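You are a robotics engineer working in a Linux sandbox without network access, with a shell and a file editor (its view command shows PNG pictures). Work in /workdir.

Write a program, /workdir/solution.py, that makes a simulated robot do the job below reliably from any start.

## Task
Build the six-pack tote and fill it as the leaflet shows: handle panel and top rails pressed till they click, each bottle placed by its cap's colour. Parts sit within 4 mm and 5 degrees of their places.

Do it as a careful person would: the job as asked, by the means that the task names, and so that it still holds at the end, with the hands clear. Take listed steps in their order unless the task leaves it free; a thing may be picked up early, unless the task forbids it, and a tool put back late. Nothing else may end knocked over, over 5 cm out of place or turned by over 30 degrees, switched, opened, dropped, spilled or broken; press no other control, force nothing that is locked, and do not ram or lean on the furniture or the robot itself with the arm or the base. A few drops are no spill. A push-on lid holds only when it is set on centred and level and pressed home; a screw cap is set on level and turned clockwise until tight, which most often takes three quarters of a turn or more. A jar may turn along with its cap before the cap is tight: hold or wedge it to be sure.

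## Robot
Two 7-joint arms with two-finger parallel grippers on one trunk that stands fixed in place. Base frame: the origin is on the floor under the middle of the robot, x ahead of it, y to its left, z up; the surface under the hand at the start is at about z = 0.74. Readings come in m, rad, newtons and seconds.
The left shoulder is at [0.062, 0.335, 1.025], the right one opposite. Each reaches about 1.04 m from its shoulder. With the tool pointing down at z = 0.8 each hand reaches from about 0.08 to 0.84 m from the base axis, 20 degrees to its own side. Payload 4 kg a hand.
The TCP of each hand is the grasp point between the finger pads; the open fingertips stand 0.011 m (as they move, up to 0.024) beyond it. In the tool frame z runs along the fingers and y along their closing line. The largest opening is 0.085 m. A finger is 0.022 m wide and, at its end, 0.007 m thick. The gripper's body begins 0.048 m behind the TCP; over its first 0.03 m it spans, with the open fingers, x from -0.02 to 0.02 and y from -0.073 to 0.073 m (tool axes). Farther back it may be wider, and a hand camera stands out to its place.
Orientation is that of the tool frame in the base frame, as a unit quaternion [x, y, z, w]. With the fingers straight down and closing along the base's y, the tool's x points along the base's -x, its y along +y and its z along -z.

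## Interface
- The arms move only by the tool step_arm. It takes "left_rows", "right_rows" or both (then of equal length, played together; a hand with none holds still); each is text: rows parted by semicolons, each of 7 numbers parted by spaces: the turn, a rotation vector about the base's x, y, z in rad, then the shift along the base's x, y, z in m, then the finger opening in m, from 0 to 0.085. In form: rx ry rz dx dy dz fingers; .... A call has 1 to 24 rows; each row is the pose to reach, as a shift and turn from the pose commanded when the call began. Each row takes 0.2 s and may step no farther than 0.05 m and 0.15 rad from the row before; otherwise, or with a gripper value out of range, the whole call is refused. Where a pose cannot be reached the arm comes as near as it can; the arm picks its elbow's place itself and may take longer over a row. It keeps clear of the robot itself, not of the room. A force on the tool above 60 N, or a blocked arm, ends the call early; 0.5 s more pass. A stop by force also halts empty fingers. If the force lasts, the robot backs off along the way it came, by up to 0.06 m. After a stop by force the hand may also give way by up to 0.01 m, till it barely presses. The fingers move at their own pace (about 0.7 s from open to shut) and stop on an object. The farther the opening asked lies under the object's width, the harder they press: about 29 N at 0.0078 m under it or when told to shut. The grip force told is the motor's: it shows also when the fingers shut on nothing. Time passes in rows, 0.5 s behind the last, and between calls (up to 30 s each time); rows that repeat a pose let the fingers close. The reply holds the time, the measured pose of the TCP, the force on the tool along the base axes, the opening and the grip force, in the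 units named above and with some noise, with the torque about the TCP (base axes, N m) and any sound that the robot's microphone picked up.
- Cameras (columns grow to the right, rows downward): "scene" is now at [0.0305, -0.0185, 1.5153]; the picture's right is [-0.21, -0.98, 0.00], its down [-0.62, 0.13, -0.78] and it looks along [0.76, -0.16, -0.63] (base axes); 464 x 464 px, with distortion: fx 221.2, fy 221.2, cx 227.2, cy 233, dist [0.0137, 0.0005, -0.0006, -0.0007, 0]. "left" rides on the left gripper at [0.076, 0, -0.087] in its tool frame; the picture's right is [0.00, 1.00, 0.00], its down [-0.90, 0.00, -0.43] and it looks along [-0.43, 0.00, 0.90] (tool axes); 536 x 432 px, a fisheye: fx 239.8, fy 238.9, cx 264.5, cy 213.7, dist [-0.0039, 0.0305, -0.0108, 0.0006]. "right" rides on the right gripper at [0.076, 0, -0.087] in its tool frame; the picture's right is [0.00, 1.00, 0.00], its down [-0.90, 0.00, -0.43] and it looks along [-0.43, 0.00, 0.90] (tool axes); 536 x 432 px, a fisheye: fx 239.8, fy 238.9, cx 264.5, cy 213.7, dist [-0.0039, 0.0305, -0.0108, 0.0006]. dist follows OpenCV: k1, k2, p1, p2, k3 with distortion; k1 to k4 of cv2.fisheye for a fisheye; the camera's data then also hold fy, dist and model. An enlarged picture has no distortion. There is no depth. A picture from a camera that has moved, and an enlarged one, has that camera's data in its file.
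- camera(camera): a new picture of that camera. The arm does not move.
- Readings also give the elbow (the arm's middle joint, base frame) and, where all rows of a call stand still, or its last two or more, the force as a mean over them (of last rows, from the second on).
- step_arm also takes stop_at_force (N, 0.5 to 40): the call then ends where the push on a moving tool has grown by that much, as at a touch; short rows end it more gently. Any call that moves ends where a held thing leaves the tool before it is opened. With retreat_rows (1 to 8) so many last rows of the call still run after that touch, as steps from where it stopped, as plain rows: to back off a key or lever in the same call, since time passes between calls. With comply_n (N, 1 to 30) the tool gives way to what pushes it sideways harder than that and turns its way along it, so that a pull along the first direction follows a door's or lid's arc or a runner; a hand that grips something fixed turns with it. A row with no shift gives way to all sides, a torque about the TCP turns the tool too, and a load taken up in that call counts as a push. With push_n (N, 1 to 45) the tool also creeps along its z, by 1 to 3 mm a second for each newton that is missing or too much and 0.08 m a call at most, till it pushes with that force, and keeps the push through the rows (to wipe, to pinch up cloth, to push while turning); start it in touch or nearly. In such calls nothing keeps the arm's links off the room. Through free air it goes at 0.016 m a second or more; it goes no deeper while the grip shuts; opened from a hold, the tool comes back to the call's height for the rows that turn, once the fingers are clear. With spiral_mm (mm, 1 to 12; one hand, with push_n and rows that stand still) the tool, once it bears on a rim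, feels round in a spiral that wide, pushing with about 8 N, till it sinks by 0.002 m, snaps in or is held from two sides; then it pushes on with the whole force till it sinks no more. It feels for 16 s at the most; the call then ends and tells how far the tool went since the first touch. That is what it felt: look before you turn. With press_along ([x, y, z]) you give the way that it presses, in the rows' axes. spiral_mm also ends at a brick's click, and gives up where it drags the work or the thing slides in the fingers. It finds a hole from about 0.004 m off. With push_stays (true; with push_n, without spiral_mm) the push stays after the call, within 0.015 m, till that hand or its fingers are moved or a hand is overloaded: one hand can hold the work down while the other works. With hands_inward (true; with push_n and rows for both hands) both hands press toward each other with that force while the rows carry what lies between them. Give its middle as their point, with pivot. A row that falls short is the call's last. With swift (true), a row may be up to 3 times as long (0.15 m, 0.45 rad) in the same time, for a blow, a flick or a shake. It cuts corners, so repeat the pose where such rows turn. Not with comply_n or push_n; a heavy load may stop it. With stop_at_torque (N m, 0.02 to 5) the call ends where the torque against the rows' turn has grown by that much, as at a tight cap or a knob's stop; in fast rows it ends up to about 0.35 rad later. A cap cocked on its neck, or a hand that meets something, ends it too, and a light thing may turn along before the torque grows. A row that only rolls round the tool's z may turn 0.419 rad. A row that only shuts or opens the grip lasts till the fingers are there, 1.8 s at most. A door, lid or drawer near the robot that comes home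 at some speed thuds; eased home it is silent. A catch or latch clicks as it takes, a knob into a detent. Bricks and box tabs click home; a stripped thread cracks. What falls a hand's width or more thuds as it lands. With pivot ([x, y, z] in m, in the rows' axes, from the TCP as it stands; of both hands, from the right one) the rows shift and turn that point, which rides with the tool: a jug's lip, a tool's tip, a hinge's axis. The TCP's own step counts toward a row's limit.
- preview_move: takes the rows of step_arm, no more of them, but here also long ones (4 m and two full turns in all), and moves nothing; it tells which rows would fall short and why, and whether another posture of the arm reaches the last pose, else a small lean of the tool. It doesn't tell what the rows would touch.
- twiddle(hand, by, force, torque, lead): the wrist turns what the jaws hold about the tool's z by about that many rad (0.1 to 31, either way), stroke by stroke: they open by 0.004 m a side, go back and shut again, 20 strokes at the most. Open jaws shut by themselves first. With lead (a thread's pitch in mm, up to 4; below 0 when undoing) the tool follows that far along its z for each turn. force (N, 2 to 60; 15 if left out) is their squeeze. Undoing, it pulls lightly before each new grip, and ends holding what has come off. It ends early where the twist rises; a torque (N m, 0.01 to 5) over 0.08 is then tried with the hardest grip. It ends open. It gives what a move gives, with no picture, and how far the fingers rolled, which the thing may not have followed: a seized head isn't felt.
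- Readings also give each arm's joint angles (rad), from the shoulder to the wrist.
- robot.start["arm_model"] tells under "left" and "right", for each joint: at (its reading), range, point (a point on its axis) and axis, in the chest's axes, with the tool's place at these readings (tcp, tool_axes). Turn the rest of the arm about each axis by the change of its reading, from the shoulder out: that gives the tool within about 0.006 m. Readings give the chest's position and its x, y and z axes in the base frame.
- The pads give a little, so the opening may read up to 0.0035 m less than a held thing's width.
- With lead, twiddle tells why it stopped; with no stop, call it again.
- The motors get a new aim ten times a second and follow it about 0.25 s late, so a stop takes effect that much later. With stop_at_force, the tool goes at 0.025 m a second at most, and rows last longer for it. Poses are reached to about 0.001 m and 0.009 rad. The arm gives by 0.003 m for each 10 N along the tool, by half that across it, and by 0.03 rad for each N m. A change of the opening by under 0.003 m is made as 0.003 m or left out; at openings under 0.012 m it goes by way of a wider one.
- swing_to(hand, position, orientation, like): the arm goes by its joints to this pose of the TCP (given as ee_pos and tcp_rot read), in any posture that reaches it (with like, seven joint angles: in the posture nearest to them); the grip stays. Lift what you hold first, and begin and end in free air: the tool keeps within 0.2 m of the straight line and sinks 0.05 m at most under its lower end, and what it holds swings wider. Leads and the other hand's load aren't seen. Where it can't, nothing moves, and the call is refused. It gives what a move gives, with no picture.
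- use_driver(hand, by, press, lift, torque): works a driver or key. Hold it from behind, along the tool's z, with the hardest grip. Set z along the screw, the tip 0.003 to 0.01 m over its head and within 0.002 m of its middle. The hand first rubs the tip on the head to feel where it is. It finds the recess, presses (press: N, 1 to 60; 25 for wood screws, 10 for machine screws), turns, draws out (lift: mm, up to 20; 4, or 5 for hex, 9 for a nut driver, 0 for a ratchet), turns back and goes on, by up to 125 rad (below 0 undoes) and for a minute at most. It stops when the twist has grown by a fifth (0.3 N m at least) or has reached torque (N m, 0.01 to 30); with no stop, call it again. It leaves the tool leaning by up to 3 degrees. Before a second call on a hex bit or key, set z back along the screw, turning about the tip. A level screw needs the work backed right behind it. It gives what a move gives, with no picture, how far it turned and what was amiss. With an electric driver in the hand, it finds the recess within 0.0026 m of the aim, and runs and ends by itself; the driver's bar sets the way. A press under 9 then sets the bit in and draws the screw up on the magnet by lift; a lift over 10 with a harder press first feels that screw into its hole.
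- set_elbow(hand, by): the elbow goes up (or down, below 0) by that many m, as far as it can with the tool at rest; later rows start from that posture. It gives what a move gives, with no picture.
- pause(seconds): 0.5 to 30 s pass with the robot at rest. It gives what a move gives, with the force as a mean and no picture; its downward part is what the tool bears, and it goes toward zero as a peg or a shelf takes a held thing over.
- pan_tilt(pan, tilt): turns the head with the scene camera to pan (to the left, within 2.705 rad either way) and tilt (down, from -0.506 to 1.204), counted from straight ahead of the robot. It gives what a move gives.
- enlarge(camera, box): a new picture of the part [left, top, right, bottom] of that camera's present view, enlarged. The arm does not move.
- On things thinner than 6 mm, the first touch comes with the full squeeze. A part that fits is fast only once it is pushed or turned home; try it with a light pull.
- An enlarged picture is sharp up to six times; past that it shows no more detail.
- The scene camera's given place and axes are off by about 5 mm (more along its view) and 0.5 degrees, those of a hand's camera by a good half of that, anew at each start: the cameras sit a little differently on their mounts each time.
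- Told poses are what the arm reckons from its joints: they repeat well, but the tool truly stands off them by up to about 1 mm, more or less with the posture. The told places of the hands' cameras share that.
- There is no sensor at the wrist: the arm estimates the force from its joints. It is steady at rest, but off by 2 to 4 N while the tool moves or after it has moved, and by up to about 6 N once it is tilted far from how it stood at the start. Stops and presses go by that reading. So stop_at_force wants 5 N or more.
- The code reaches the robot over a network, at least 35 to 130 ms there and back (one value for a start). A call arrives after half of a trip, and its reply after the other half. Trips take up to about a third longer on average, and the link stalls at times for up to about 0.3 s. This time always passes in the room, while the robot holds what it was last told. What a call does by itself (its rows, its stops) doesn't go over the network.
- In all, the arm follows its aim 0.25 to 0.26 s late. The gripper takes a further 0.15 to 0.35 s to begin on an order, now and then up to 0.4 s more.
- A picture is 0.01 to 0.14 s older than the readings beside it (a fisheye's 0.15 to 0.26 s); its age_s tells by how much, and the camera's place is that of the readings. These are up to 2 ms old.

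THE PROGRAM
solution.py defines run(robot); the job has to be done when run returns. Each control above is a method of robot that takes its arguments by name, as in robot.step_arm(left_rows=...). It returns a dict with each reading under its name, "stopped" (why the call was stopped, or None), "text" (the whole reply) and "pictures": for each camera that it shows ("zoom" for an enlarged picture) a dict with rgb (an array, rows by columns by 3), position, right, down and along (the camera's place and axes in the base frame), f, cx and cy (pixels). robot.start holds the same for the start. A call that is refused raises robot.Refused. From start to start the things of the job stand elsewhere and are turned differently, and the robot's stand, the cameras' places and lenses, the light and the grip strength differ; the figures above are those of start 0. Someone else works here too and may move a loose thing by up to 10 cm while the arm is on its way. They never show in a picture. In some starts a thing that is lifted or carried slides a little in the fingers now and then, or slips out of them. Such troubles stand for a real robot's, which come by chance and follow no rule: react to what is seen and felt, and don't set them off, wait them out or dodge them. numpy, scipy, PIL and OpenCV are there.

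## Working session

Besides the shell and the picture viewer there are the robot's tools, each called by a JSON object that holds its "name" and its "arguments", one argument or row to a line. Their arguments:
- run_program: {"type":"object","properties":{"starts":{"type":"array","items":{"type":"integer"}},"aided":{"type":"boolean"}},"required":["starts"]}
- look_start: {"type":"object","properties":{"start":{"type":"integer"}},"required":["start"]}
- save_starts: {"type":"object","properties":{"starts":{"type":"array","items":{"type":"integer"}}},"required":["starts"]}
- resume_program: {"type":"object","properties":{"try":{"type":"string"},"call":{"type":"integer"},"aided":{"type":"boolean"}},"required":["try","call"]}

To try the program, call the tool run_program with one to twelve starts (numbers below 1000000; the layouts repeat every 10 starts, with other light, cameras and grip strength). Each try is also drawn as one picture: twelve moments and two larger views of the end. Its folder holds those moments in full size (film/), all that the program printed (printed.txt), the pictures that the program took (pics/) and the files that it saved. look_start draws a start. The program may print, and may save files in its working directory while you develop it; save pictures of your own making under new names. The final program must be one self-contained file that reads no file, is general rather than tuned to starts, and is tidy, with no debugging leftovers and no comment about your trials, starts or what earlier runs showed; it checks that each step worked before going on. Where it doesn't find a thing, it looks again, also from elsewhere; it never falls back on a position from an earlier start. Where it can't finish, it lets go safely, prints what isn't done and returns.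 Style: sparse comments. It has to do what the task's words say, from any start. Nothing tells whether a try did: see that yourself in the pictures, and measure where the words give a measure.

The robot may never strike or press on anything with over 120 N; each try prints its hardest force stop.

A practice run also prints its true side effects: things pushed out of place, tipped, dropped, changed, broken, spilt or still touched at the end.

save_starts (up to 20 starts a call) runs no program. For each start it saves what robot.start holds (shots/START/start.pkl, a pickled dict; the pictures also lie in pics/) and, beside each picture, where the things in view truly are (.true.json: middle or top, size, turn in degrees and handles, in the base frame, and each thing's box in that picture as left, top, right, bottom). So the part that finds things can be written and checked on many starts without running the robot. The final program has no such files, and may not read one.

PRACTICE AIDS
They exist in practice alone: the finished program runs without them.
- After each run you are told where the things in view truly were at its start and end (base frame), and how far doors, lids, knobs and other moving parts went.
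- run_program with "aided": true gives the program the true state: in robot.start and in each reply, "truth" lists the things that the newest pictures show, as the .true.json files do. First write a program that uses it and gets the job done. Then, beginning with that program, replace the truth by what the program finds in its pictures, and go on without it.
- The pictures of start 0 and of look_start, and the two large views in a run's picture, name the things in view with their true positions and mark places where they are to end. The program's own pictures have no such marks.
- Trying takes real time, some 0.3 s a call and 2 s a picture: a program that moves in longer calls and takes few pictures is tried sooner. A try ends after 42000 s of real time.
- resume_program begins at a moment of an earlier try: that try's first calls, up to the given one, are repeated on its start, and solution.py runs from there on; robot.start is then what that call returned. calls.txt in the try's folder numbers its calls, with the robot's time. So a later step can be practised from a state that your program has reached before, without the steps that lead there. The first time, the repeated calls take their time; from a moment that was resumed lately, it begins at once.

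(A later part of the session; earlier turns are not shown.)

```bash
cd /workdir; cat src/c_vision.py src/d_arm.py
```

```text
# ---------------------------------------------------------------- pictures and edge fitting

# Each material's span of red over green, green over blue and brightness, as logarithms.
ANY = (-9, -8, 8, 9)
COLOURS = {"wood": ((0.0, 0.08, 0.7, 0.9), (0.1, 0.22, 0.9, 1.2), (2.8, 3.3, 8, 9)),
           "rack": ((0.08, 0.18, 0.7, 0.9), (0.0, 0.08, 0.5, 0.7), (2.0, 2.6, 4.5, 4.9)),
           "green": ((-9, -8, -0.3, -0.15), (0.0, 0.1, 8, 9), (1.8, 2.3, 4.6, 4.9)),
           "yellow": ((-0.1, 0.0, 0.3, 0.45), (0.5, 0.75, 8, 9), (3.0, 3.4, 8, 9)),
           "red": ((0.6, 0.85, 8, 9), (-0.4, -0.2, 0.3, 0.5), (2.6, 3.0, 8, 9)),
           "blue": ((-9, -8, -0.45, -0.3), (-9, -8, -0.28, -0.16), (2.8, 3.2, 8, 9)),
           "glass": ((-0.15, 0.0, 8, 9), ANY, (-9, -8, 3.5, 4.0)),
           "table": ((-0.45, -0.32, -0.1, -0.02), (-0.26, -0.18, 0.04, 0.12), (3.3, 3.8, 8, 9)),
           "paper": ((-0.04, 0.0, 0.16, 0.22), (-0.06, -0.02, 0.16, 0.24), (4.2, 4.5, 8, 9))}
CAPS = ("yellow", "red", "blue")


class View:
    """A picture with the place of its camera."""

    def __init__(self, picture, camera, mount=np.zeros(6), white=np.ones(3), blockers=()):
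        self.picture, self.camera, self.white, self.blockers = picture, camera, white, list(blockers)
        axes = np.array([picture["right"], picture["down"], picture["along"]]).T
        self.told = pose(picture["position"], Rotation.from_matrix(axes).as_matrix())
        self.T = nudged(self.told, mount)
        self.f = np.array([picture["f"], picture.get("fy", picture["f"])])
        self.centre = np.array([picture["cx"], picture["cy"]])
        self.image = cv2.GaussianBlur(picture["rgb"].astype(np.float32), (0, 0), 0.6)
        self.size = np.array(self.image.shape[1::-1])

    def pixels(self, local):
        x, y, z = np.moveaxis(local, -1, 0)
        model, k = self.picture.get("model"), self.picture.get("dist")
        if model == "fisheye":
            r = np.hypot(x, y) + 1e-12
            t = np.arctan2(r, z)
            scale = t * (1 + k[0] * t ** 2 + k[1] * t ** 4 + k[2] * t ** 6 + k[3] * t ** 8) / r
            scale = np.where(t < 1.05, scale, 1e3 / r)
        else:
            scale = 1 / np.maximum(z, 1e-4)
            if model == "radial":
                r2 = np.minimum((x * x + y * y) * scale ** 2, 9)
                scale = scale * (1 + k[0] * r2 + k[1] * r2 ** 2)
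        return np.stack([x * scale, y * scale], -1) * self.f + self.centre

    def project(self, points):
        return self.pixels(apply(inv(self.T), points))

    def rays(self, pixels):
        """Directions of the pixels of an enlarged picture."""
        xy = (np.asarray(pixels, float) - self.centre) / self.f
        return unit(np.concatenate([xy, np.ones_like(xy[..., :1])], -1) @ self.T[:3, :3].T)

    def inside(self, pixels, margin=3):
        return ((pixels > margin) & (pixels < self.size - 1 - margin)).all(-1)

    def colours(self, pixels, image=None):
        grid = pixels.reshape(len(pixels), -1, 2).astype(np.float32)
        image = self.image if image is None else image
        out = np.concatenate([cv2.remap(image, part, None, cv2.INTER_LINEAR, borderMode=cv2.BORDER_REPLICATE)
                              for part in np.array_split(grid, len(grid) // 30000 + 1)])
        return out.reshape(pixels.shape[:-1] + image.shape[2:])

    def likeness(self, rgb, colour):
        """From 0 to 1, how much these pixel values look like a material."""
        r, g, b = np.moveaxis(np.log(np.maximum(rgb, 0) / self.white + 4), -1, 0)
        out = np.ones(rgb.shape[:-1], np.float32)
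        for value, (rise, top, end, fall) in zip((r - g, g - b, (r + g + b) / 3), COLOURS.get(colour, ())):
            out *= np.clip(np.minimum((value - rise) / (top - rise), (fall - value) / (fall - end)), 0, 1)
        return out

    def cover(self, pieces):
        """The pixels on which these pieces lie."""
        mask = np.zeros(self.image.shape[:2], np.uint8)
        for shape, T in pieces:
            for corners in shape.corners:
                pixels = self.project(apply(T, corners))
                pixels = pixels[(np.abs(pixels) < 5000).all(1)]
                if len(pixels) > 2:
                    cv2.fillConvexPoly(mask, cv2.convexHull(pixels.round().astype(np.int32)), 1)
        return mask > 0


class Body:
    """Shapes that move as one, with a pose and how far that may be off."""

    def __init__(self, pieces, T, doubt=None):
        self.pieces = [(pieces, np.eye(4))] if isinstance(pieces, Shape) else pieces
        self.T, self.doubt = T.copy(), doubt
        self.support, self.seen, self.error = 0.0, 0, doubt

    def placed(self, T=None):
        return [(shape, (self.T if T is None else T) @ t) for shape, t in self.pieces]

    def corners(self):
        return np.vstack([apply(T, shape.hull) for shape, T in self.placed()])


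def round_samples(shape, eye):
    """Points on the outline and the rims of a label or a cap; glass mirrors too much to be of use."""
    rows = []
    if shape.colour not in (None, "glass"):
        (r0, z0), (r1, z1) = shape.profile
        slope = (r1 - r0) / (z1 - z0)
        for z in np.arange(z0 + 4 * MM, z1 - 3 * MM, 4 * MM):
            r = r0 + slope * (z - z0)
            cosine = (r + slope * (eye[2] - z)) / np.hypot(eye[0], eye[1])
            if abs(cosine) < 0.9:
                for a in np.arctan2(eye[1], eye[0]) + np.arccos(cosine) * np.array([-1, 1]):
                    out = about(2, a)[:, 0]
                    rows.append([r * out + z * UP, unit(slope * out + UP), -out])
        for (r, z, way), a in product(((r0, z0, 1), (r1, z1, -1)), np.arange(30) * np.pi / 15):
            out = about(2, a)[:, 0]
            point = r * out + z * UP
            if unit(out - slope * UP) @ unit(eye - point) > 0.15:
                rows.append([point, np.cross(UP, out), way * unit(slope * out + UP)])
            elif shape.colour == "cap" and way < 0 and unit(eye - point)[2] > 0.15:
                rows.append([point, np.cross(UP, out), -out])
    return np.array(rows).reshape(-1, 3, 3).transpose(1, 0, 2)


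def outline_samples(shape, T, view, spacing):
    """Points on the edges of a shape that face the camera: place, direction, and the way into the shape."""
    eye = apply(inv(T), view.T[:3, 3])
    if shape.profile is not None:
        points, along, inward = round_samples(shape, eye)
        return apply(T, points), along @ T[:3, :3].T, inward @ T[:3, :3].T
    a, b, first, second = np.array(shape.edges).transpose(1, 0, 2)
    sight = unit(eye - (a + b) / 2)
    facing = np.maximum((first * sight).sum(1), (second * sight).sum(1)) > 0.02
    a, b, inward = a[facing], b[facing], -unit(first + second)[facing]
    length = np.linalg.norm(view.project(apply(T, a)) - view.project(apply(T, b)), axis=1)
    count = np.minimum(np.minimum(length / spacing, np.linalg.norm(b - a, axis=1) / (2 * MM)) + 0.5, 40).astype(int)
    index = np.repeat(np.arange(len(a)), count)
    share = (np.arange(len(index)) - np.repeat(np.cumsum(count) - count, count) + 0.5) / count[index]
    points = a[index] + (0.03 + 0.94 * share[:, None]) * (b - a)[index]
    return apply(T, points), unit(b - a)[index] @ T[:3, :3].T, inward[index] @ T[:3, :3].T


class Edges:
    """The visible edge points of a body in a view, and the steps in the picture near each."""
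    STEP, PEAKS = 0.5, 6

    def __init__(self, body, view, obstacles, reach, spacing):
        found = [(*outline_samples(shape, T, view, spacing), shape.colour) for shape, T in body.placed()]
        points, along, inward = (np.vstack([f[i] for f in found]) for i in range(3))
        colour = np.concatenate([[str(f[3])] * len(f[0]) for f in found])
        eye = view.T[:3, 3]
        keep = view.inside(view.project(points), 5)
        keep[keep] = ~hidden(eye, points[keep] - 0.5 * MM * inward[keep], obstacles, -0.4 * MM)
        keep[keep] = ~hidden(eye, points[keep], view.blockers, 2.5 * MM)
        self.points, along, inward, colour = points[keep], along[keep], inward[keep], colour[keep]
        self.body, self.view, self.count = body, view, int(keep.sum())
        if not self.count:
            return
        self.pixels = view.project(self.points)
        tangent = unit(view.project(self.points + 1e-4 * along) - self.pixels)
        self.normal = tangent[:, ::-1] * (1, -1)
        self.normal *= np.where(((view.project(self.points + 1e-4 * inward) - self.pixels) * self.normal).sum(1) > 0,
                                -1, 1)[:, None]
        pull = np.stack([((view.project(self.points + 1e-5 * e) - self.pixels) * self.normal).sum(1) / 1e-5
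                         for e in np.eye(3)], 1)
        self.scale = np.linalg.norm(pull, axis=1) * MM
        self.by_body, self.by_view = self.lever(pull, body.T), -self.lever(pull, view.T)
        self.find_steps(tangent, colour, min(reach * np.median(self.scale) + 3, 45))

    def lever(self, pull, T):
        return np.c_[pull @ T[:3, :3], np.cross(self.points - T[:3, 3], pull) @ T[:3, :3]]

    def find_steps(self, tangent, colour, reach):
        marks = np.arange(-int(reach / self.STEP) - 4, int(reach / self.STEP) + 5) * self.STEP
        line = self.pixels[:, None] + marks[:, None] * self.normal[:, None]
        rgb = np.mean([self.view.colours(line + s * tangent[:, None]) for s in (-2, -1, 0, 1, 2)], 0)
        rise = np.linalg.norm(rgb[:, 2:] - rgb[:, :-2], axis=2)
        left, middle, right = rise[:, 2:-4], rise[:, 3:-3], rise[:, 4:-2]
        place = marks[4:-4] + self.STEP * (left - right) / np.minimum(2 * (left + right - 2 * middle), -1e-6)
        strength = np.maximum(middle / (rgb[:, 4:-4].mean(2) + 40) - 0.015, 0)
        strength = strength / (strength + 0.06) * ((middle > left) & (middle >= right))
        for name in set(colour):
            rows = colour == name
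            likeness = np.maximum(self.view.likeness(rgb[rows, :-8], name), self.view.likeness(rgb[rows, 2:-6], name))
            strength[rows] *= np.interp(likeness, (0, 1), (0.4 if name in CAPS else 0.1, 1))
        best = np.argsort(-strength, axis=1)[:, :self.PEAKS]
        self.strength = np.take_along_axis(strength, best, 1)
        self.steps = np.where(self.strength > 0, np.take_along_axis(place, best, 1), 1e3)


def fit(views, bodies, others=(), reach=(4.0, 1.5, 1.0), view_doubt=None, spacing=7.0):
    """Moves the bodies (and, given a doubt, the cameras) till their edges lie on those in the views.

    Each entry of reach is one round and tells how far, in mm, it searches.
    """
    movers = list(bodies) + (list(views) if view_doubt is not None else [])
    doubt = np.concatenate([b.doubt for b in bodies] + [view_doubt] * (len(movers) - len(bodies)))
    first = [m.T.copy() for m in movers]
    rng = np.random.default_rng(0)
    for distance in reach:
        obstacles = [piece for b in bodies for piece in b.placed()] + list(others)
        sets = [Edges(b, v, obstacles, distance, spacing * (1.5 if distance > 3 else 1)) for v in views for b in bodies]
        sets = [e for e in sets if e.count]
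        if not sets:
            break
        J = np.zeros((sum(e.count for e in sets), len(doubt)))
        owner = np.concatenate([[bodies.index(e.body)] * e.count for e in sets])
        row = 0
        for e in sets:
            for mover, block in ((e.body, e.by_body), (e.view, e.by_view)):
                if mover in movers:
                    J[row:row + e.count, 6 * movers.index(mover):][:, :6] = block
            row += e.count
        J *= doubt
        steps, strength, scale = (np.concatenate([getattr(e, key) for e in sets]) for key in ("steps", "strength", "scale"))
        fine = np.hypot(0.6, 0.3 * scale)
        moved = np.concatenate([offset(a, m.T) for a, m in zip(first, movers)]) / doubt

        def score(x, blur):
            near = strength * np.exp(-0.5 * ((steps - (J @ x)[:, None]) / blur[:, None]) ** 2)
            return near.max(1).sum() - 2 * np.sum((x + moved) ** 2)

        def climb(x, blurs):
            for blur in blurs:
                for _ in range(3):
                    miss = steps - (J @ x)[:, None]
                    near = strength ** 2 * np.exp(-0.5 * (miss / blur[:, None]) ** 2)
                    near /= near.sum(1, keepdims=True) + 0.1
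                    weight = 0.25 * near.sum(1) / blur ** 2
                    H = J.T @ (J * weight[:, None]) + np.eye(len(x))
                    x = x + np.linalg.solve(H, J.T @ (0.25 * (near * miss).sum(1) / blur ** 2) - x - moved)
            return x, H

        wide = np.hypot(fine, 0.25 * distance * scale)
        starts = [np.zeros(len(doubt))]
        if distance > 2:
            guesses = rng.normal(size=(600, len(doubt)))
            guesses *= np.minimum(1, distance * rng.uniform(0.3, 1, 600) / np.abs(guesses @ J.T / scale).max(1))[:, None]
            starts += sorted(guesses, key=lambda x: -score(x, wide))[:8]
        results = [climb(x, (wide, (wide + fine) / 2, fine)) for x in starts] + [climb(starts[0], (fine, fine))]
        x, H = max(results, key=lambda r: score(r[0], fine))
        error = np.sqrt(np.diag(np.linalg.inv(H))) * doubt
        hit = (np.minimum(strength / 0.4, 1) * (np.abs(steps - (J @ x)[:, None]) < 1.5 * fine[:, None])).max(1)
        for i, mover in enumerate(movers):
            mover.T = nudged(mover.T, (x * doubt)[6 * i:6 * i + 6])
            if i < len(bodies):
                mover.seen, mover.error = int((owner == i).sum()), error[6 * i:6 * i + 6]
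                mover.support = hit[owner == i].sum() / max(mover.seen, 1)
    return bodies


def stencil(pieces, view, count):
    """Points that a view shows of some pieces, by colour, and a fringe of points beside them."""
    local = apply(inv(view.T), np.vstack([apply(T, shape.hull) for shape, T in pieces]))
    depth = local[:, 2].mean()
    across = local[:, :2] / np.maximum(local[:, 2:], 0.3 * depth) * depth
    low, high = across.min(0) - 0.015, across.max(0) + 0.015
    step = np.sqrt(np.prod(high - low) / 3000)
    u, v = np.meshgrid(np.arange(low[0], high[0], step), np.arange(low[1], high[1], step))
    eye, through = view.T[:3, 3], apply(view.T, np.c_[u.ravel(), v.ravel(), np.full(u.size, depth)])
    share, which = cast(eye, through, pieces)
    on = which >= 0
    distance = cv2.distanceTransform((~on).reshape(u.shape).astype(np.uint8), cv2.DIST_L2, 3).ravel() * step
    rng = np.random.default_rng(0)
    picks, fringe = rng.permutation(np.flatnonzero(on))[:count], (distance > 0.003) & (distance < 0.012)
    colours = np.array([str(shape.colour) for shape, _ in pieces])[which[picks]]
    points = eye + share[picks, None] * (through[picks] - eye)
    return {c: points[colours == c] for c in sorted(set(colours)) if c in COLOURS}, rng.permutation(through[fringe])[:count // 2]


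def search(body, view, places, yaws, others=()):
    """Slides and turns a body to where its colours best match the view; tells how well, from 0 to 1."""
    names = {shape.colour for shape, _ in body.pieces} & set(COLOURS)
    sharp = {c: view.likeness(view.image, c) for c in names}
    sharp["fringe"] = np.max([sharp[c] for c in names - {"table"}], 0)
    unknown = view.cover(list(others) + view.blockers)
    for image in sharp.values():
        image[unknown] = 0.2
    per_metre = view.f[0] / np.linalg.norm(body.T[:3, 3] - view.T[:3, 3])
    lying = flat(0, 0, 0, -yaw_of(body.T)) @ pose(body.T[2, 3] * UP, body.T[:3, :3])

    def best(places, yaws, blur, count, keep):
        maps = {c: np.pad(cv2.GaussianBlur(m, (0, 0), blur * per_metre), 1) for c, m in sharp.items()}
        middle, found = places.mean(0), []
        moves = (np.c_[places - middle, np.zeros(len(places))] @ view.T[:3, :3]).astype(np.float32)

        def total(points, colour):
            local = apply(inv(view.T), points).astype(np.float32) + moves[:, None]
            return view.colours(view.pixels(local) + 1, maps[colour]).sum(1)

        for yaw in yaws:
            T = flat(*middle, 0, yaw) @ lying
            inner, fringe = stencil([(shape, T @ t) for shape, t in body.pieces], view, count)
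            scores = sum(total(p, c) for c, p in inner.items()) / sum(map(len, inner.values()))
            scores = scores - 0.5 * total(fringe, "fringe") / len(fringe)
            found += [(scores[i], places[i], yaw) for i in np.argsort(-scores)[:keep]]
        return sorted(found, key=lambda f: -f[0])

    def distinct(found, count, distance, angle):
        leads = []
        for _, place, yaw in found:
            if all(np.linalg.norm(place - p) > distance or abs(wrap(yaw - a)) > angle for p, a in leads):
                leads.append((place, yaw))
                if len(leads) == count:
                    break
        return leads

    def refine(place, yaw):
        for step in (0.007, 0.005, 0.002):
            turns = np.arange(-2, 3) * step * 450 if len(yaws) > 1 else np.zeros(1)
            score, place, yaw = best(grid(place, 3 * step, step), yaw + turns, step / 2, 400, 1)[0]
        return score, place, yaw

    spots = distinct(best(places, yaws[::2], 0.009, 120, 60), 3, 0.07, 360)
    leads = sorted((f for place, _ in spots for f in best(grid(place, 0.048, 0.008), yaws, 0.005, 200, 3)), key=lambda f: -f[0])
    score, place, yaw = max((refine(*lead) for lead in distinct(leads, 4, 0.02, 10)), key=lambda f: f[0])
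    body.T = flat(*place, 0, yaw) @ lying
    return score


def grid(middle, reach, step):
    marks = np.arange(-round(reach / step), round(reach / step) + 1) * step
    return np.array(list(product(marks, marks))) + middle[:2]


# ---------------------------------------------------------------- arms

WIDE = 0.085
UPPER_ARM, FOREARM, LONGEST, SHORTEST = 0.421, 0.3145, 0.725, 0.3
OUTWARD = 40
LIMB = Shape().solid([(55 * np.cos(a), 55 * np.sin(a), z) for a in np.arange(6) * np.pi / 3 for z in (-205, 205)])


def limb(a, b):
    """A link of an arm from a to b."""
    along = unit(b - a)
    side = unit(np.cross(along, [0.3, 0.5, 0.81]))
    return LIMB, pose((a + b) / 2, np.array([side, np.cross(along, side), along]).T)


class Arm:
    def __init__(self, robot, name):
        self.robot, self.name = robot, name
        self.side = 1 if name == "left" else -1
        model, chest = robot.start["arm_model"][name], np.array(robot.start["chest position"])
        self.shoulder = np.array(model["point"][1]) + chest
        self.hand_length = np.linalg.norm(np.subtract(model["point"][5], model["tcp"]))
        self.opening, self.heard = WIDE, []
        self.load = self.hold = None
        self.rest = pose((0.4, 0.6 * self.side, 1.15), pointing(35 * self.side, 20))
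        self.read(robot.start)
        self.aim = self.T

    def read(self, reply):
        def get(key):
            return np.array(reply[f"{self.name}_{key}"], float)

        self.T = pose(get("ee_pos"), Rotation.from_quat(get("tcp_rot")).as_matrix())
        self.q, self.force, self.elbow = get("joint angles"), get("ft_force"), get("elbow")
        self.width, self.squeeze = float(get("gripper_width")), float(get("grasp_force"))
        if self.load:
            self.load.T = self.T @ self.hold
        self.heard += [line for line in reply["text"].lower().splitlines() if "sound" in line or "heard" in line]
        return reply

    def wrist(self, T):
        return T[:3, 3] - self.hand_length * T[:3, 2]

    def posture(self, T, swivel=0):
        """The wrist's distance, the elbow's place and the joint angles at a tool pose, with the elbow up or swivelled out."""
        x, y, z = wrist = self.wrist(T) - self.shoulder
        distance = math.hypot(x, y, z)
        fold = math.acos(max(-1, min(1, (distance ** 2 + FOREARM ** 2 - UPPER_ARM ** 2) / (2 * distance * FOREARM))))
        forearm = (about(2, math.atan2(y, x)) @ about(1, -math.asin(z / distance))
                   @ about(0, -self.side * swivel * DEG) @ about(1, fold))
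        upper, A = wrist - FOREARM * forearm[:, 0], forearm.T @ T[:3, :3]
        swing, lift = math.atan2(upper[1], upper[0]), math.atan2(math.hypot(*upper[:2]), upper[2])
        hinge = forearm[:, 1] @ about(2, swing) @ about(1, lift)
        return distance, self.shoulder + upper, [
            -self.side * swing, lift, self.side * math.atan2(-hinge[0], hinge[1]), math.acos(min(1, upper @ forearm[:, 0] / UPPER_ARM)),
            self.side * math.atan2(A[1, 2], -A[2, 2]), math.acos(max(-1, min(1, A[0, 2]))), -self.side * math.atan2(A[0, 1], A[0, 0])]

    def slack(self, T, swivel=0):
        """How far inside its reach the arm stays at a tool pose, clear of its joints' ends and of a straight wrist."""
        distance, _, (*_, roll, bend, spin) = self.posture(T, swivel)
        spare = min(2.4 - abs(roll), bend - 0.3, 1.95 - bend, 2.85 - abs(spin), (160 - abs(self.twist(T))) * DEG)
        return min(LONGEST - distance, distance - SHORTEST, 0.15 * spare)

    def swivel(self, T):
        """How far out the elbow should stand at a tool pose."""
        slack = self.slack(T)
        return OUTWARD if slack < 0.025 and self.slack(T, OUTWARD) > slack + 0.01 else 0

    def pieces(self, T=None):
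        """The hand and the arm, where they are or would be at a tool pose."""
        T, elbow = (self.T, self.elbow) if T is None else (T, self.posture(T)[1])
        return hand_at(T, self.width) + [limb(self.shoulder, elbow), limb(elbow, self.wrist(T))]

    def bearing(self, point):
        out = point - self.shoulder
        return math.atan2(out[1], out[0]) / DEG

    def twist(self, T):
        """How far the hand is turned from heading straight away from the shoulder."""
        return wrap(math.atan2(T[0, 1], -T[1, 1]) / DEG - self.bearing(self.wrist(T)))

    def way(self, A, B, shares):
        """Poses on the line from A to B, turning the way round that the wrist allows."""
        a, b = (self.bearing(self.wrist(T)) + self.twist(T) for T in (A, B))
        A, B = pose(A[:3, 3], turn("z", -a) @ A[:3, :3]), pose(B[:3, 3], turn("z", -b) @ B[:3, :3])
        steps = [(between(A, B, s), a + s * (b - a)) for s in shares]
        return [pose(T[:3, 3], turn("z", heading) @ T[:3, :3]) for T, heading in steps]

    def length(self, A, B):
        """The length of a move, with three radians counted as a metre."""
        steps = self.way(A, B, np.linspace(0, 1, 5))
        return max(apart(A, B)[0] * MM, sum(apart(a, b)[1] for a, b in zip(steps, steps[1:])) * DEG / 3)

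    def send(self, poses, **options):
        """One call through these poses; tells why it stopped, if it did."""
        rows = [[*Rotation.from_matrix(T[:3, :3] @ self.aim[:3, :3].T).as_rotvec(), *(T[:3, 3] - self.aim[:3, 3]),
                 self.opening] for T in poses]
        text = "; ".join(" ".join(f"{x:.5f}" for x in row) for row in rows)
        reply = self.read(self.robot.step_arm(**{self.name + "_rows": text}, **options))
        stopped = reply["stopped"] or ("out of reach" if "out of reach" in reply["text"] else None)
        self.aim = self.T if stopped else poses[-1]
        if self.load and (self.width < self.load.kind.thickness / 2 or "left the tool" in str(stopped)):
            note("DROP", self.load.name, self.load.T, self.width / MM)
            for camera in ("scene",) + HANDS:
                self.robot.camera(camera=camera)
            raise Dropped(f"the {self.load.name} has slipped out of the fingers")
        return stopped

    def move(self, *targets, speed=0.04, **options):
        """Goes straight from target to target, easing in and out; speed is in m a row."""
        poses, last = [], self.aim
        for target in targets:
            count = int(self.length(last, target) / speed + 0.999)
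            steps = np.ones(max(count, 1)) if count < 3 else np.r_[0.5, np.ones(count - 1), 0.5]
            poses += self.way(last, target, np.cumsum(steps) / steps.sum())
            last = target
        for part in np.array_split(np.array(poses), (len(poses) + 21) // 22):
            stopped = self.send(part, **options)
            if stopped:
                return stopped

    def raise_elbow(self):
        if np.linalg.norm(self.elbow - self.posture(self.T)[1]) > 0.06 and not self.swivel(self.T):
            self.read(self.robot.set_elbow(hand=self.name, by=0.3))

    @property
    def wound(self):
        return self.q[5] < 0.1 or abs(self.q[2]) > 1.2

    def carry(self, *places, **options):
        """Brings the load through these poses, keeping the present gap between aim and tool."""
        return self.move(*[T @ inv(self.load.T) @ self.aim for T in places], **options)

    def grip(self, opening):
        self.opening = opening
        self.send([self.aim] * 2)
        return self.width

    def swing(self, T, swivel=0):
        quat = Rotation.from_matrix(T[:3, :3]).as_quat()
        self.read(self.robot.swing_to(hand=self.name, position=T[:3, 3].tolist(), orientation=quat.tolist(),
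                                      like=self.posture(T, swivel)[2]))
        self.aim = self.T
```

```bash
cd /workdir; cat src/e_eyes.py src/f_plan.py
```

```text
# ---------------------------------------------------------------- cameras

class Eyes:
    def __init__(self, robot, arms):
        self.robot, self.arms = robot, arms
        self.lens = {name: View(picture, name) for name, picture in robot.start["pictures"].items()}
        self.riding = {name: inv(arm.T) @ self.lens[name].told for name, arm in arms.items()}
        self.mount = {name: np.zeros(6) for name in self.lens}
        self.white = {name: np.ones(3) for name in self.lens}

    def place(self, camera):
        told = self.arms[camera].T @ self.riding[camera] if camera in self.arms else self.lens[camera].told
        return nudged(told, self.mount[camera])

    def look(self, camera, points=None, margin=0.01):
        """A new picture, enlarged round the points if there are any."""
        lens, box = self.lens[camera], None
        if points is not None:
            local = apply(inv(self.place(camera)), points)
            pixels = lens.pixels(local)
            pixels = pixels[lens.inside(pixels, -20)]
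            if len(pixels) > 1:
                rim = margin * lens.f[0] / np.median(np.linalg.norm(local, axis=1))
                size = np.clip(((np.ptp(pixels, axis=0) + 2 * rim) / lens.size).max(), 1 / 6, 1) * lens.size
                corner = np.clip((pixels.min(0) + pixels.max(0) - size) / 2, 0, lens.size - size)
                if camera == "scene" or size[0] < 0.62 * lens.size[0]:
                    box = [int(x) for x in (*corner, *(corner + size))]
        if box:
            picture = self.robot.enlarge(camera=camera, box=box)["pictures"]["zoom"]
        else:
            picture = self.robot.camera(camera=camera)["pictures"][camera]
            self.lens[camera] = View(picture, camera)
        blockers = [piece for name, arm in self.arms.items() for piece in arm.pieces()
                    if name != camera or piece[0] is not CAMERA]
        return View(picture, camera, self.mount[camera], self.white[camera], blockers)

    def balance(self, view, points):
        """Evens out a camera's brightness and colour cast by the table top under these points."""
        pixels = view.project(points)
        rgb = view.colours(pixels[view.inside(pixels)])
        rgb = rgb[(rgb[:, 2] > 1.05 * rgb[:, 0]) & (rgb[:, 2] > 40)]
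        if len(rgb) > 30:
            gain = np.median(rgb, 0) / (96, 118, 127)
            view.white = self.white[view.camera] = gain.mean() * np.clip(gain / gain.mean(), 0.85, 1.15)

    def calibrate(self, sightings, T):
        """Finds how the cameras sit, and the pose of a body near T, from fits of it in single views."""
        cameras = sorted({view.camera for view, _ in sightings})
        doubt = np.concatenate([spread(30, 30, 0.6, 0.05, 0.05, 5)] + [
            spread(5, 5, 9, 0.6, 0.6, 0.6) if c == "scene" else spread(2, 2, 5, 0.3, 0.3, 0.3) for c in cameras])

        def misses(x):
            nudges = (x * doubt).reshape(-1, 6)
            return np.concatenate([x] + [
                offset(nudged(T, nudges[0]), nudged(view.told, nudges[1 + cameras.index(view.camera)]) @ inv(view.T) @ body.T)
                / np.hypot(body.error, spread(0.4, 0.4, 0.4, 0.1, 0.1, 0.1)) for view, body in sightings])

        nudges = (least_squares(misses, np.zeros(len(doubt)), loss="soft_l1", f_scale=2).x * doubt).reshape(-1, 6)
        self.mount.update(zip(cameras, nudges[1:]))
        return nudged(T, nudges[0])


# ---------------------------------------------------------------- the things of the job, grasps and routes

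class Kind:
    """A sort of part: its thickness, the top edge by which it is taken, and how far above its seat it first meets the tote."""

    def __init__(self, name, pieces, thickness, top, half_edge, entry):
        self.name, self.pieces = name, pieces
        self.thickness, self.top, self.half_edge, self.entry = (x * MM for x in (thickness, top, half_edge, entry))
        self.wide, self.loose = self.thickness + np.array((12, 6) if half_edge else (24, 14)) * MM


END_PANEL = Kind("end panel", END, 12, WALL, 84, TONGUE)
CROSS_DIVIDER = Kind("divider", DIVIDER, 6, 70, 60, TONGUE)
HANDLE_PANEL = Kind("handle panel", HANDLE, 8, 205, 48, WALL)
PLAIN = Kind("plain slat", PLAIN_SLAT, 6, SLAT_HEIGHT, 48, WALL)
NAMED = Kind("name slat", NAME_SLAT, 6, SLAT_HEIGHT, 48, WALL)
TOP_RAIL = Kind("top rail", RAIL, 18, RAIL_HEIGHT, 48, 12)
BOTTLES = {c: Kind(c + "-capped bottle", bottle_pieces(c), 29, BOTTLE_HEIGHT, 0, WALL + RAIL_HEIGHT) for c in CAPS}
ROOMY = 8 * MM
Plan = namedtuple("Plan", "cost arm grasp start goal")
PAD = np.array(list(product(np.linspace(-9, 9, 5), [0], np.linspace(-12, 22, 9)))) * MM


class Thing(Body):
    """Something on the table; base is the thing that it stands in, and seat its place in the tote."""

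    def __init__(self, name, pieces, T, kind=None, base=None):
        super().__init__(pieces, T)
        self.name, self.kind, self.base, self.seat = name, kind, base, None

    @property
    def round(self):
        return self.kind in BOTTLES.values()


def part(kind, T, base=None):
    return Thing(kind.name, kind.pieces, T, kind, base)


def together(things, doubt=None):
    """One body made of several, in the frame of the first."""
    back = inv(things[0].T)
    return Body([(shape, back @ T) for thing in things for shape, T in thing.placed()], things[0].T, doubt)


def put(things, T):
    """Moves things as one till the first is at T."""
    change = T @ inv(things[0].T)
    for thing in things:
        thing.T = change @ thing.T


def pieces_of(things):
    return [piece for thing in things for piece in thing.placed()]


@cache
def grasps(kind):
    """Tool poses on a part, in its frame, each with a cost for how poorly it holds."""
    if kind in BOTTLES.values():
        by_neck = [(lean, z, abs(lean - 48) / 60) for lean, z in ((60, 196), (50, 195), (42, 196), (35, 197), (28, 196))]
        by_cap = [(lean, 214, 1.2) for lean in (10, 25, 40, 50)]
        return [(pose((0, 0, z * MM), pointing(heading, lean)), cost)
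                for heading, (lean, z, cost) in product(range(0, 360, 15), by_neck + by_cap)]
    found = []
    for heading, lean, along, depth in product((0, 180), (0, 7, 14, 21, 30, 40, 50), np.linspace(-1, 1, 13) * kind.half_edge,
                                               np.array([10, 14, 18, 26, 34]) * MM):
        tips = (24 * np.cos(lean * DEG) + 11 * np.sin(lean * DEG)) * MM
        T = pose((along, 0, kind.top + tips - depth), pointing(heading, lean))
        hold = kind.pieces.holds(apply(T, PAD)).mean()
        if hold > 0.1 and depth < 0.6 * kind.top + 3 * MM and gap(hand_at(T, kind.wide), [(kind.pieces, np.eye(4))]) > 3 * MM:
            found.append((T, 1.1 - 2 * min(hold, 0.55) + 6 * abs(along) + lean / 250))
    return found


def backed(T, distance):
    return shifted(T, -distance * T[:3, 2])


class Stage:
    """The poses, each with a cost, that a thing may have at one end of a move, and what stands round them."""

    def __init__(self, poses, obstacles, widths, rise, swivels=(0,)):
        self.poses, self.obstacles, self.widths, self.rise, self.swivels = poses, obstacles, widths, rise, swivels
        self.known = {}

    def reachable(self, arm, grasp):
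        for (T, cost), swivel in product(self.poses, self.swivels):
            slack = arm.slack(T @ grasp, swivel)
            slack = min(slack, arm.slack(shifted(T @ grasp, self.rise * UP), swivel)) if slack > 0 else 0
            if slack > 0:
                cost += swivel / 100
                across = max(-arm.side * (T[1, 3] + 0.1) - 0.1, 0)
                yield T, cost + 1.5 * max(1 - slack / 0.04, 0) ** 2 + abs(arm.twist(T @ grasp)) / 300 + 4 * across

    def room(self, T, grasp):
        key = id(T), id(grasp)
            room = ROOMY
            for width, height in zip(self.widths + self.widths[:1] * 2, (0, 0, 0.02, 0.045)):
                room = gap(hand_at(shifted(T @ grasp, height * UP), width), self.obstacles, room) if room > 0 else room
            self.known[key] = room


def choose(arms, holds, first, last):
    """The cheapest arm, grasp, start and goal for a move; None if there is none."""
    tick, stages = count(), (last, first)
    heap = sorted((cost, next(tick), 0, arm, grasp, ()) for arm, (grasp, cost) in product(arms, holds))
    budget = len(first.known) + len(last.known) + 900
    while heap and len(first.known) + len(last.known) < budget:
        cost, _, done, arm, grasp, poses = heappop(heap)
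        if done == 4:
            return Plan(cost, arm, grasp, *poses[::-1])
        if done < 2:
            for T, extra in stages[done].reachable(arm, grasp):
                heappush(heap, (cost + extra, next(tick), done + 1, arm, grasp, poses + (T,)))
        else:
            room = stages[done - 2].room(poses[done - 2], grasp)
            if room > 1.2 * MM:
                heappush(heap, (cost + 2 * (1 - room / ROOMY) ** 2 - 0.55, next(tick), done + 1, arm, grasp, poses))


def route(arm, goal, obstacles, plenty=0.02):
    """Poses by which an arm gets to a goal with room for its hand and its load; None if there is no way."""
    def room(T):
        load = arm.load.placed(T @ arm.hold) if arm.load else []
        return gap(hand_at(T, max(arm.opening, arm.width)) + load, obstacles, plenty)

    def spare(stops, floor):
        least = plenty
        legs = [arm.way(A, B, np.linspace(0, 1, int(arm.length(A, B) / 0.02) + 2)[1:]) for A, B in zip(stops, stops[1:])]
        poses = [T for leg in legs for T in leg]
        if min(slack(T) for T in poses) < reach:
            return -1
        for i in np.random.default_rng(0).permutation(len(poses)):
            T = poses[i]
            allowed = min(tight + 0.1 * np.linalg.norm((T - end)[:2, 3]) for tight, end in ends)
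            least = min(least, room(T) + max(plenty - allowed, 0))
            if least <= floor:
                break
        return least

    def over(T, height, pull):
        T = pose((*T[:2, 3], max(height, T[2, 3])), T[:3, :3])
        for _ in range(15):
            if arm.posture(T)[0] < LONGEST - 0.005:
                break
            T = shifted(T, 0.01 * pull)
        return T

    def slack(T):
        return max(arm.slack(T, swivel) for swivel in swivels)

    start = arm.aim
    swivels = {0, arm.swivel(start), arm.swivel(goal)}
    reach = min(0, slack(start), slack(goal)) - 4 * MM
    ends = [(room(T), T) for T in (start, goal)]
    low = min(start[2, 3], goal[2, 3])
    ways = [[goal]]
    for height, pull in product(low + np.arange(0, 0.45, 0.04), (0, -30 * arm.side, 30 * arm.side)):
        A, B = (over(T, height, turn("z", pull) @ (-1, 0, 0)) for T in (start, goal))
        middle = arm.way(A, B, [0.5])[0]
        ways += [[A, B, goal], [A, over(shifted(middle, (-0.08, 0, 0)), height, -np.eye(3)[0]), B, goal]][:1 + (pull == 0)]
    best, most = None, 0.002
    for stops in ways:
        stops = [B for A, B in zip([start] + stops, stops) if B is goal or apart(A, B)[0] > 1]
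        least = spare([start] + stops, most)
        if least > most:
            best, most = stops, least
            if least > 0.85 * plenty:
                break
    return best
```

```bash
cd /workdir; cat src/g_bench.py
```

```text
# ---------------------------------------------------------------- knowing where things are

ON_TABLE = spread(5, 5, 0.5, 0.1, 0.1, 3)
IN_RACK = spread(3, 0.7, 0.4, 0.6, 0.2, 0.4)
CAMERA_DOUBT = spread(0.6, 0.6, 0.8, 0.12, 0.12, 0.12)


class Bench:
    def __init__(self, robot):
        self.robot = robot
        self.arms = {name: Arm(robot, name) for name in HANDS}
        self.eyes = Eyes(robot, self.arms)
        self.things, self.height = [], 0.74

    def family(self, thing):
        root = thing.base or thing
        return [root] + [t for t in self.things if t.base is root]

    def around(self, *but):
        """The table and everything on it or held over it, but for these things."""
        return pieces_of(t for t in self.things if t not in but) + [(self.table, flat(0, 0, self.height - 5 * MM))]

    def other(self, arm):
        return next(a for a in self.arms.values() if a is not arm)

    def on_table(self, points, margin):
        return np.array([cv2.pointPolygonTest(self.rim, (float(p[0]), float(p[1])), True) > margin for p in points])

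    def travel(self, arm, goal, speed=0.04):
        other = self.other(arm)
        if arm.swivel(goal) and not arm.load and not arm.swivel(arm.aim):
            self.park(other)
            self.park(arm)
            arm.swing(pose((*goal[:2, 3], self.height + 0.34), goal[:3, :3]), OUTWARD)
        stops = route(arm, goal, self.around(arm.load) + other.pieces())
        if not stops and apart(other.aim, other.rest)[0] > 5:
            self.travel(other, other.rest)
            stops = route(arm, goal, self.around(arm.load) + other.pieces())
        if not stops:
            raise Trouble(f"the {arm.name} arm has no free way")
        for stop in stops:
            for last_try in (False, True):
                stopped = arm.move(stop, speed=speed)
                distance, angle = apart(arm.T, stop)
                if not stopped and distance < 3.5 and angle < 2:
                    break
                note("missed", arm.name, distance, angle, stop, arm.q)
                arm.aim = arm.T
                if stopped or last_try:
                    raise Trouble(f"the {arm.name} arm did not arrive: {stopped}")
            arm.raise_elbow()

    def park(self, arm):
        if apart(arm.aim, arm.rest)[0] > 5:
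            self.travel(arm, arm.rest)
        if arm.wound:
            arm.swing(arm.rest)

    def park_free(self):
        for arm in self.arms.values():
            if not arm.load:
                self.park(arm)

    def find_table(self):
        view = self.eyes.look("scene")
        places = grid(np.array([0.8, 0]), 0.96, 0.012)
        points = np.c_[places, np.full(len(places), self.height)][np.abs(places[:, 0] - 0.8) < 0.5]
        self.eyes.balance(view, points)
        pixels = view.project(points)
        blue = (view.likeness(view.colours(pixels), "table") > 0.5) & view.inside(pixels)
        mask = cv2.morphologyEx(blue.reshape(-1, 161).astype(np.uint8), cv2.MORPH_OPEN, np.ones((3, 3)))
        count, labels, stats, _ = cv2.connectedComponentsWithStats(cv2.dilate(mask, np.ones((5, 5))))
        if count < 2:
            raise Trouble("the table is not in view")
        top = points[(labels * mask).ravel() == 1 + stats[1:, cv2.CC_STAT_AREA].argmax()]
        self.rim = cv2.boxPoints(cv2.minAreaRect(top[:, :2].astype(np.float32)))
        self.table = Shape().solid([(*corner / MM, z) for corner in self.rim for z in (-40, 0)])
        self.top = points[self.on_table(points, 0.01)]

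    def overview(self):
        corners = apply(flat(0, 0, self.height), self.table.hull)
        return self.eyes.look("scene", np.vstack([corners, corners + 0.15 * UP]))

    def seek(self, things, view, places, others):
        """Searches a view for things that move as one; tells how well they match."""
        body = Body(LEAFLET_FOOT, things[0].T) if things[0].pieces is LEAFLET else together(things)
        period = 1 if things[0].round else 360 if len(things) > 1 else 84 if body.pieces is LEAFLET_FOOT else 180
        yaws = yaw_of(body.T) + np.arange(-period / 2, period / 2, 6) + (period == 1) / 2
        match = search(body, view, places, yaws, others)
        put(things, body.T)
        return match

    def measure(self, things, views, doubt=ON_TABLE, reach=(6, 2, 1.2)):
        """Fits things that move as one; tells what share of their edges is found."""
        body = together(things, doubt * (1, 1, 1, 1, 1, 0.001) if things[0].round else doubt)
        fit(views, [body], self.around(*things), reach, CAMERA_DOUBT if len(views) > 1 else None)
        if body.support > 0.4:
            put(things, body.T)
        return body.support * (body.seen > 15)

    def locate(self, thing):
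        """Finds a thing afresh with the scene camera, near where it last was."""
        things = self.family(thing)
        corners = together(things).corners()
        view = self.eyes.look("scene", corners, 0.04)
        before = things[0].T
        best = self.measure(things, [view], reach=(12, 4, 1.5)), things[0].T
        if best[0] < 0.75:
            places = grid(before[:3, 3], 0.132, 0.012)
            view = self.eyes.look("scene", corners, 0.14)
            if self.seek(things, view, places[self.on_table(places, 0)], self.around(*things)[:-1]) > 0.3:
                support = self.measure(things, [self.eyes.look("scene", together(things).corners(), 0.02)])
                best = max(best, (support, things[0].T), key=lambda pair: pair[0])
        if best[0] < 0.8:
            note("located", things[0].name, best[0], best[1])
        put(things, best[1] if best[0] > 0.55 else before)
        return best[0] > 0.55

    def viewpoints(self):
        """Views of the table: from the head, then from each free hand."""
        yield self.overview()
        x, y, z = self.top.mean(0)
        for arm in self.arms.values():
            for aside, heading in ((0.4, 0), (0.1, -30)) if not arm.load else ():
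                self.travel(arm, pose((x - 0.18, y + aside * arm.side, z + 0.4), pointing(heading * arm.side, 45)))
                yield self.eyes.look(arm.name)
            self.park_free()

    def hunt(self, things):
        """Searches the whole table for things that move as one."""
        before = things[0].T
        for view in self.viewpoints():
            if self.seek(things, view, self.taken(view), self.around(*things)[:-1]) > 0.3:
                if self.measure(things, [self.eyes.look(view.camera, together(things).corners(), 0.03)], reach=(12, 4, 1.5)) > 0.6:
                    note("hunted", things[0].name, view.camera, things[0].T)
                    return True
        put(things, before)
        return False

    def taken(self, view):
        """The places on the table where a view shows something else than its top."""
        pixels = view.project(self.top)
        return self.top[(view.likeness(view.colours(pixels), "table") < 0.5) & view.inside(pixels), :2]

    def find(self, thing):
        self.park_free()
        if not (self.locate(thing) or self.hunt(self.family(thing))):
            raise Trouble(f"the {thing.name} is not to be seen")

    def review(self):
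        """Looks whether the things still stand where they did, and finds those that do not."""
        self.park_free()
        view = self.overview()
        for thing in self.things:
            if not thing.base and all(thing is not arm.load for arm in self.arms.values()):
                things = self.family(thing)
                body = together(things, ON_TABLE * 0.3)
                fit([view], [body], self.around(*things), (2,), spacing=3)
                if body.support < 0.72 and body.seen > 25:
                    before = thing.T
                    found = self.locate(thing)
                    if not found or apart(before, thing.T)[0] > 5:
                        note("MOVED", thing.name, found, body.support, before, thing.T)

    def read_cap(self, bottle):
        rim = apply(bottle.T, [about(2, a) @ (r * MM, 0, z * MM) for a in np.arange(16) * np.pi / 8 for r, z in ((9, 228), (14, 226))])
        view = self.eyes.look("scene", rim)
        r, g, b = np.log(view.colours(view.project(rim)) / view.white + 4).mean(0)
        hues = {"yellow": (r + g) / 2 - b, "red": 1.3 * (r - g), "blue": b - r}
        bottle.kind = BOTTLES[max(hues, key=hues.get)]
        if bottle.name != bottle.kind.name or sorted(hues.values())[1] > 0.7 * max(hues.values()):
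            note("CAP", bottle.name, hues)
        bottle.name = bottle.kind.name

    def survey(self):
        self.things = []
        for arm in self.arms.values():
            arm.send([shifted(arm.aim, s * ((0.42, 0.3 * arm.side, 1.15) - arm.aim[:3, 3])) for s in np.linspace(0, 1, 15)[1:]])
            arm.swing(arm.rest)
        self.find_table()
        x, y, z = self.top.mean(0) - self.eyes.place("scene")[:3, 3]
        self.robot.pan_tilt(pan=np.arctan2(y, x), tilt=np.arctan2(-z, np.hypot(x, y)))
        self.find_table()

        def rack(name, shape, kinds, pitch, foot):
            base = Thing(name, shape, level)
            return [base] + [part(kind, level @ flat(0, (i - (len(kinds) - 1) / 2) * pitch, foot, 0), base)
                             for i, kind in enumerate(kinds)]

        level = flat(*self.top.mean(0))
        self.floor = Thing("floor", FLOOR, shifted(level, FLOOR_HEIGHT * MM * UP))
        self.leaflet = Thing("leaflet", LEAFLET, level)
        groups = [[self.floor], [self.leaflet],
                  rack("panel rack", PANEL_RACK, [CROSS_DIVIDER] * 2 + [END_PANEL] * 2 + [HANDLE_PANEL], 0.038, 0.018),
                  rack("slat rack", SLAT_RACK, [PLAIN] * 2 + [NAMED] * 2 + [PLAIN] * 2, 0.034, 0.006)]
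        groups += [[part(kind, level)] for kind in 2 * list(BOTTLES.values()) + 2 * [TOP_RAIL]]
        view = self.overview()
        for things in groups:
            if self.seek(things, view, self.taken(view), pieces_of(self.things)) < 0.3 and not self.hunt(things):
                raise Trouble(f"a {things[0].name} is not to be seen")
            self.things += things
        self.floor.T = self.floor.T @ flat(0, 0, 0, wrap(yaw_of(self.floor.T), 180) - yaw_of(self.floor.T))
        self.calibrate()
        for thing, *_ in groups:
            self.find(thing)
            if thing.round:
                self.read_cap(thing)

    def calibrate(self):
        """Looks at the floor from several sides to learn how the cameras sit on their mounts."""
        sightings = []

        def sight(view):
            self.eyes.balance(view, self.top)
            body = Body(FLOOR, self.floor.T, spread(10, 10, 8, 1, 1, 2))
            fit([view], [body], self.around(self.floor), (20, 6, 2, 1.2))
            if body.support > 0.6 and body.seen > 40:
                sightings.append((view, body))

        sight(self.eyes.look("scene", self.floor.corners(), 0.03))
        seen_from = self.eyes.place("scene")
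        for arm in self.arms.values():
            for heading, lean, height in ((20 * arm.side - 20, 45, 0.14), (-95 * arm.side, 25, 0.17), (-20 * arm.side, 10, 0.17)):
                T = backed(pose(self.floor.T[:3, 3], pointing(heading, lean)), height)
                while arm.posture(T)[0] > LONGEST - 0.02:
                    T = shifted(T, -0.01 * unit((arm.wrist(T) - arm.shoulder) * (1, 1, 0)))
                while gap(hand_at(T, WIDE), self.around(), 0.04) < 0.035:
                    T = shifted(T, (-0.005, 0, 0.01))
                self.travel(arm, T)
                sight(self.eyes.look(arm.name))
            self.park(arm)
        if any(sum(view.camera == name for view, _ in sightings) < 2 for name in HANDS):
            raise Trouble("the hand cameras do not find the floor")
        T = self.eyes.calibrate(sightings, self.floor.T)
        self.height = T[2, 3] - FLOOR_HEIGHT * MM
        change = self.eyes.place("scene") @ inv(seen_from)
        for thing in self.things:
            if not thing.base:
                to = change @ thing.T
                put(self.family(thing), flat(*to[:2, 3], self.height, yaw_of(to)))
        self.rim = apply(change, np.c_[self.rim, np.full(4, self.height)])[:, :2].astype(np.float32)
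        self.floor.T = flat(*T[:3, 3], yaw_of(T))
        note("calibrated", self.floor.T, *[np.r_[m[:3] / MM, m[3:] / DEG] for m in self.eyes.mount.values()])

    def read_leaflet(self):
        """The cap colours of the plan from above, far row first, each row from the left."""
        for _ in range(3):
            spots = apply(self.leaflet.T @ LEANING, [(x * MM, 0, z * MM) for z in (61.6, 30.2) for x in (-97.5, -125.7, -154)])
            view = self.eyes.look("scene", spots, 0.04)
            maps = np.dstack([cv2.GaussianBlur(view.likeness(view.image, c), (0, 0), 2) for c in CAPS])
            shifts = grid(np.zeros(2), 30, 2)
            marks = view.colours(view.project(spots) + shifts[:, None], maps)
            marks = marks[marks.max(2).sum(1).argmax()]
            colours = [CAPS[i] for i in marks.argmax(1)]
            note("leaflet", colours, marks.max(1))
            if marks.max(1).min() > 0.3 and sorted(colours) == sorted(2 * CAPS):
                return colours
            self.locate(self.leaflet)
        raise Trouble("the leaflet cannot be read")
```

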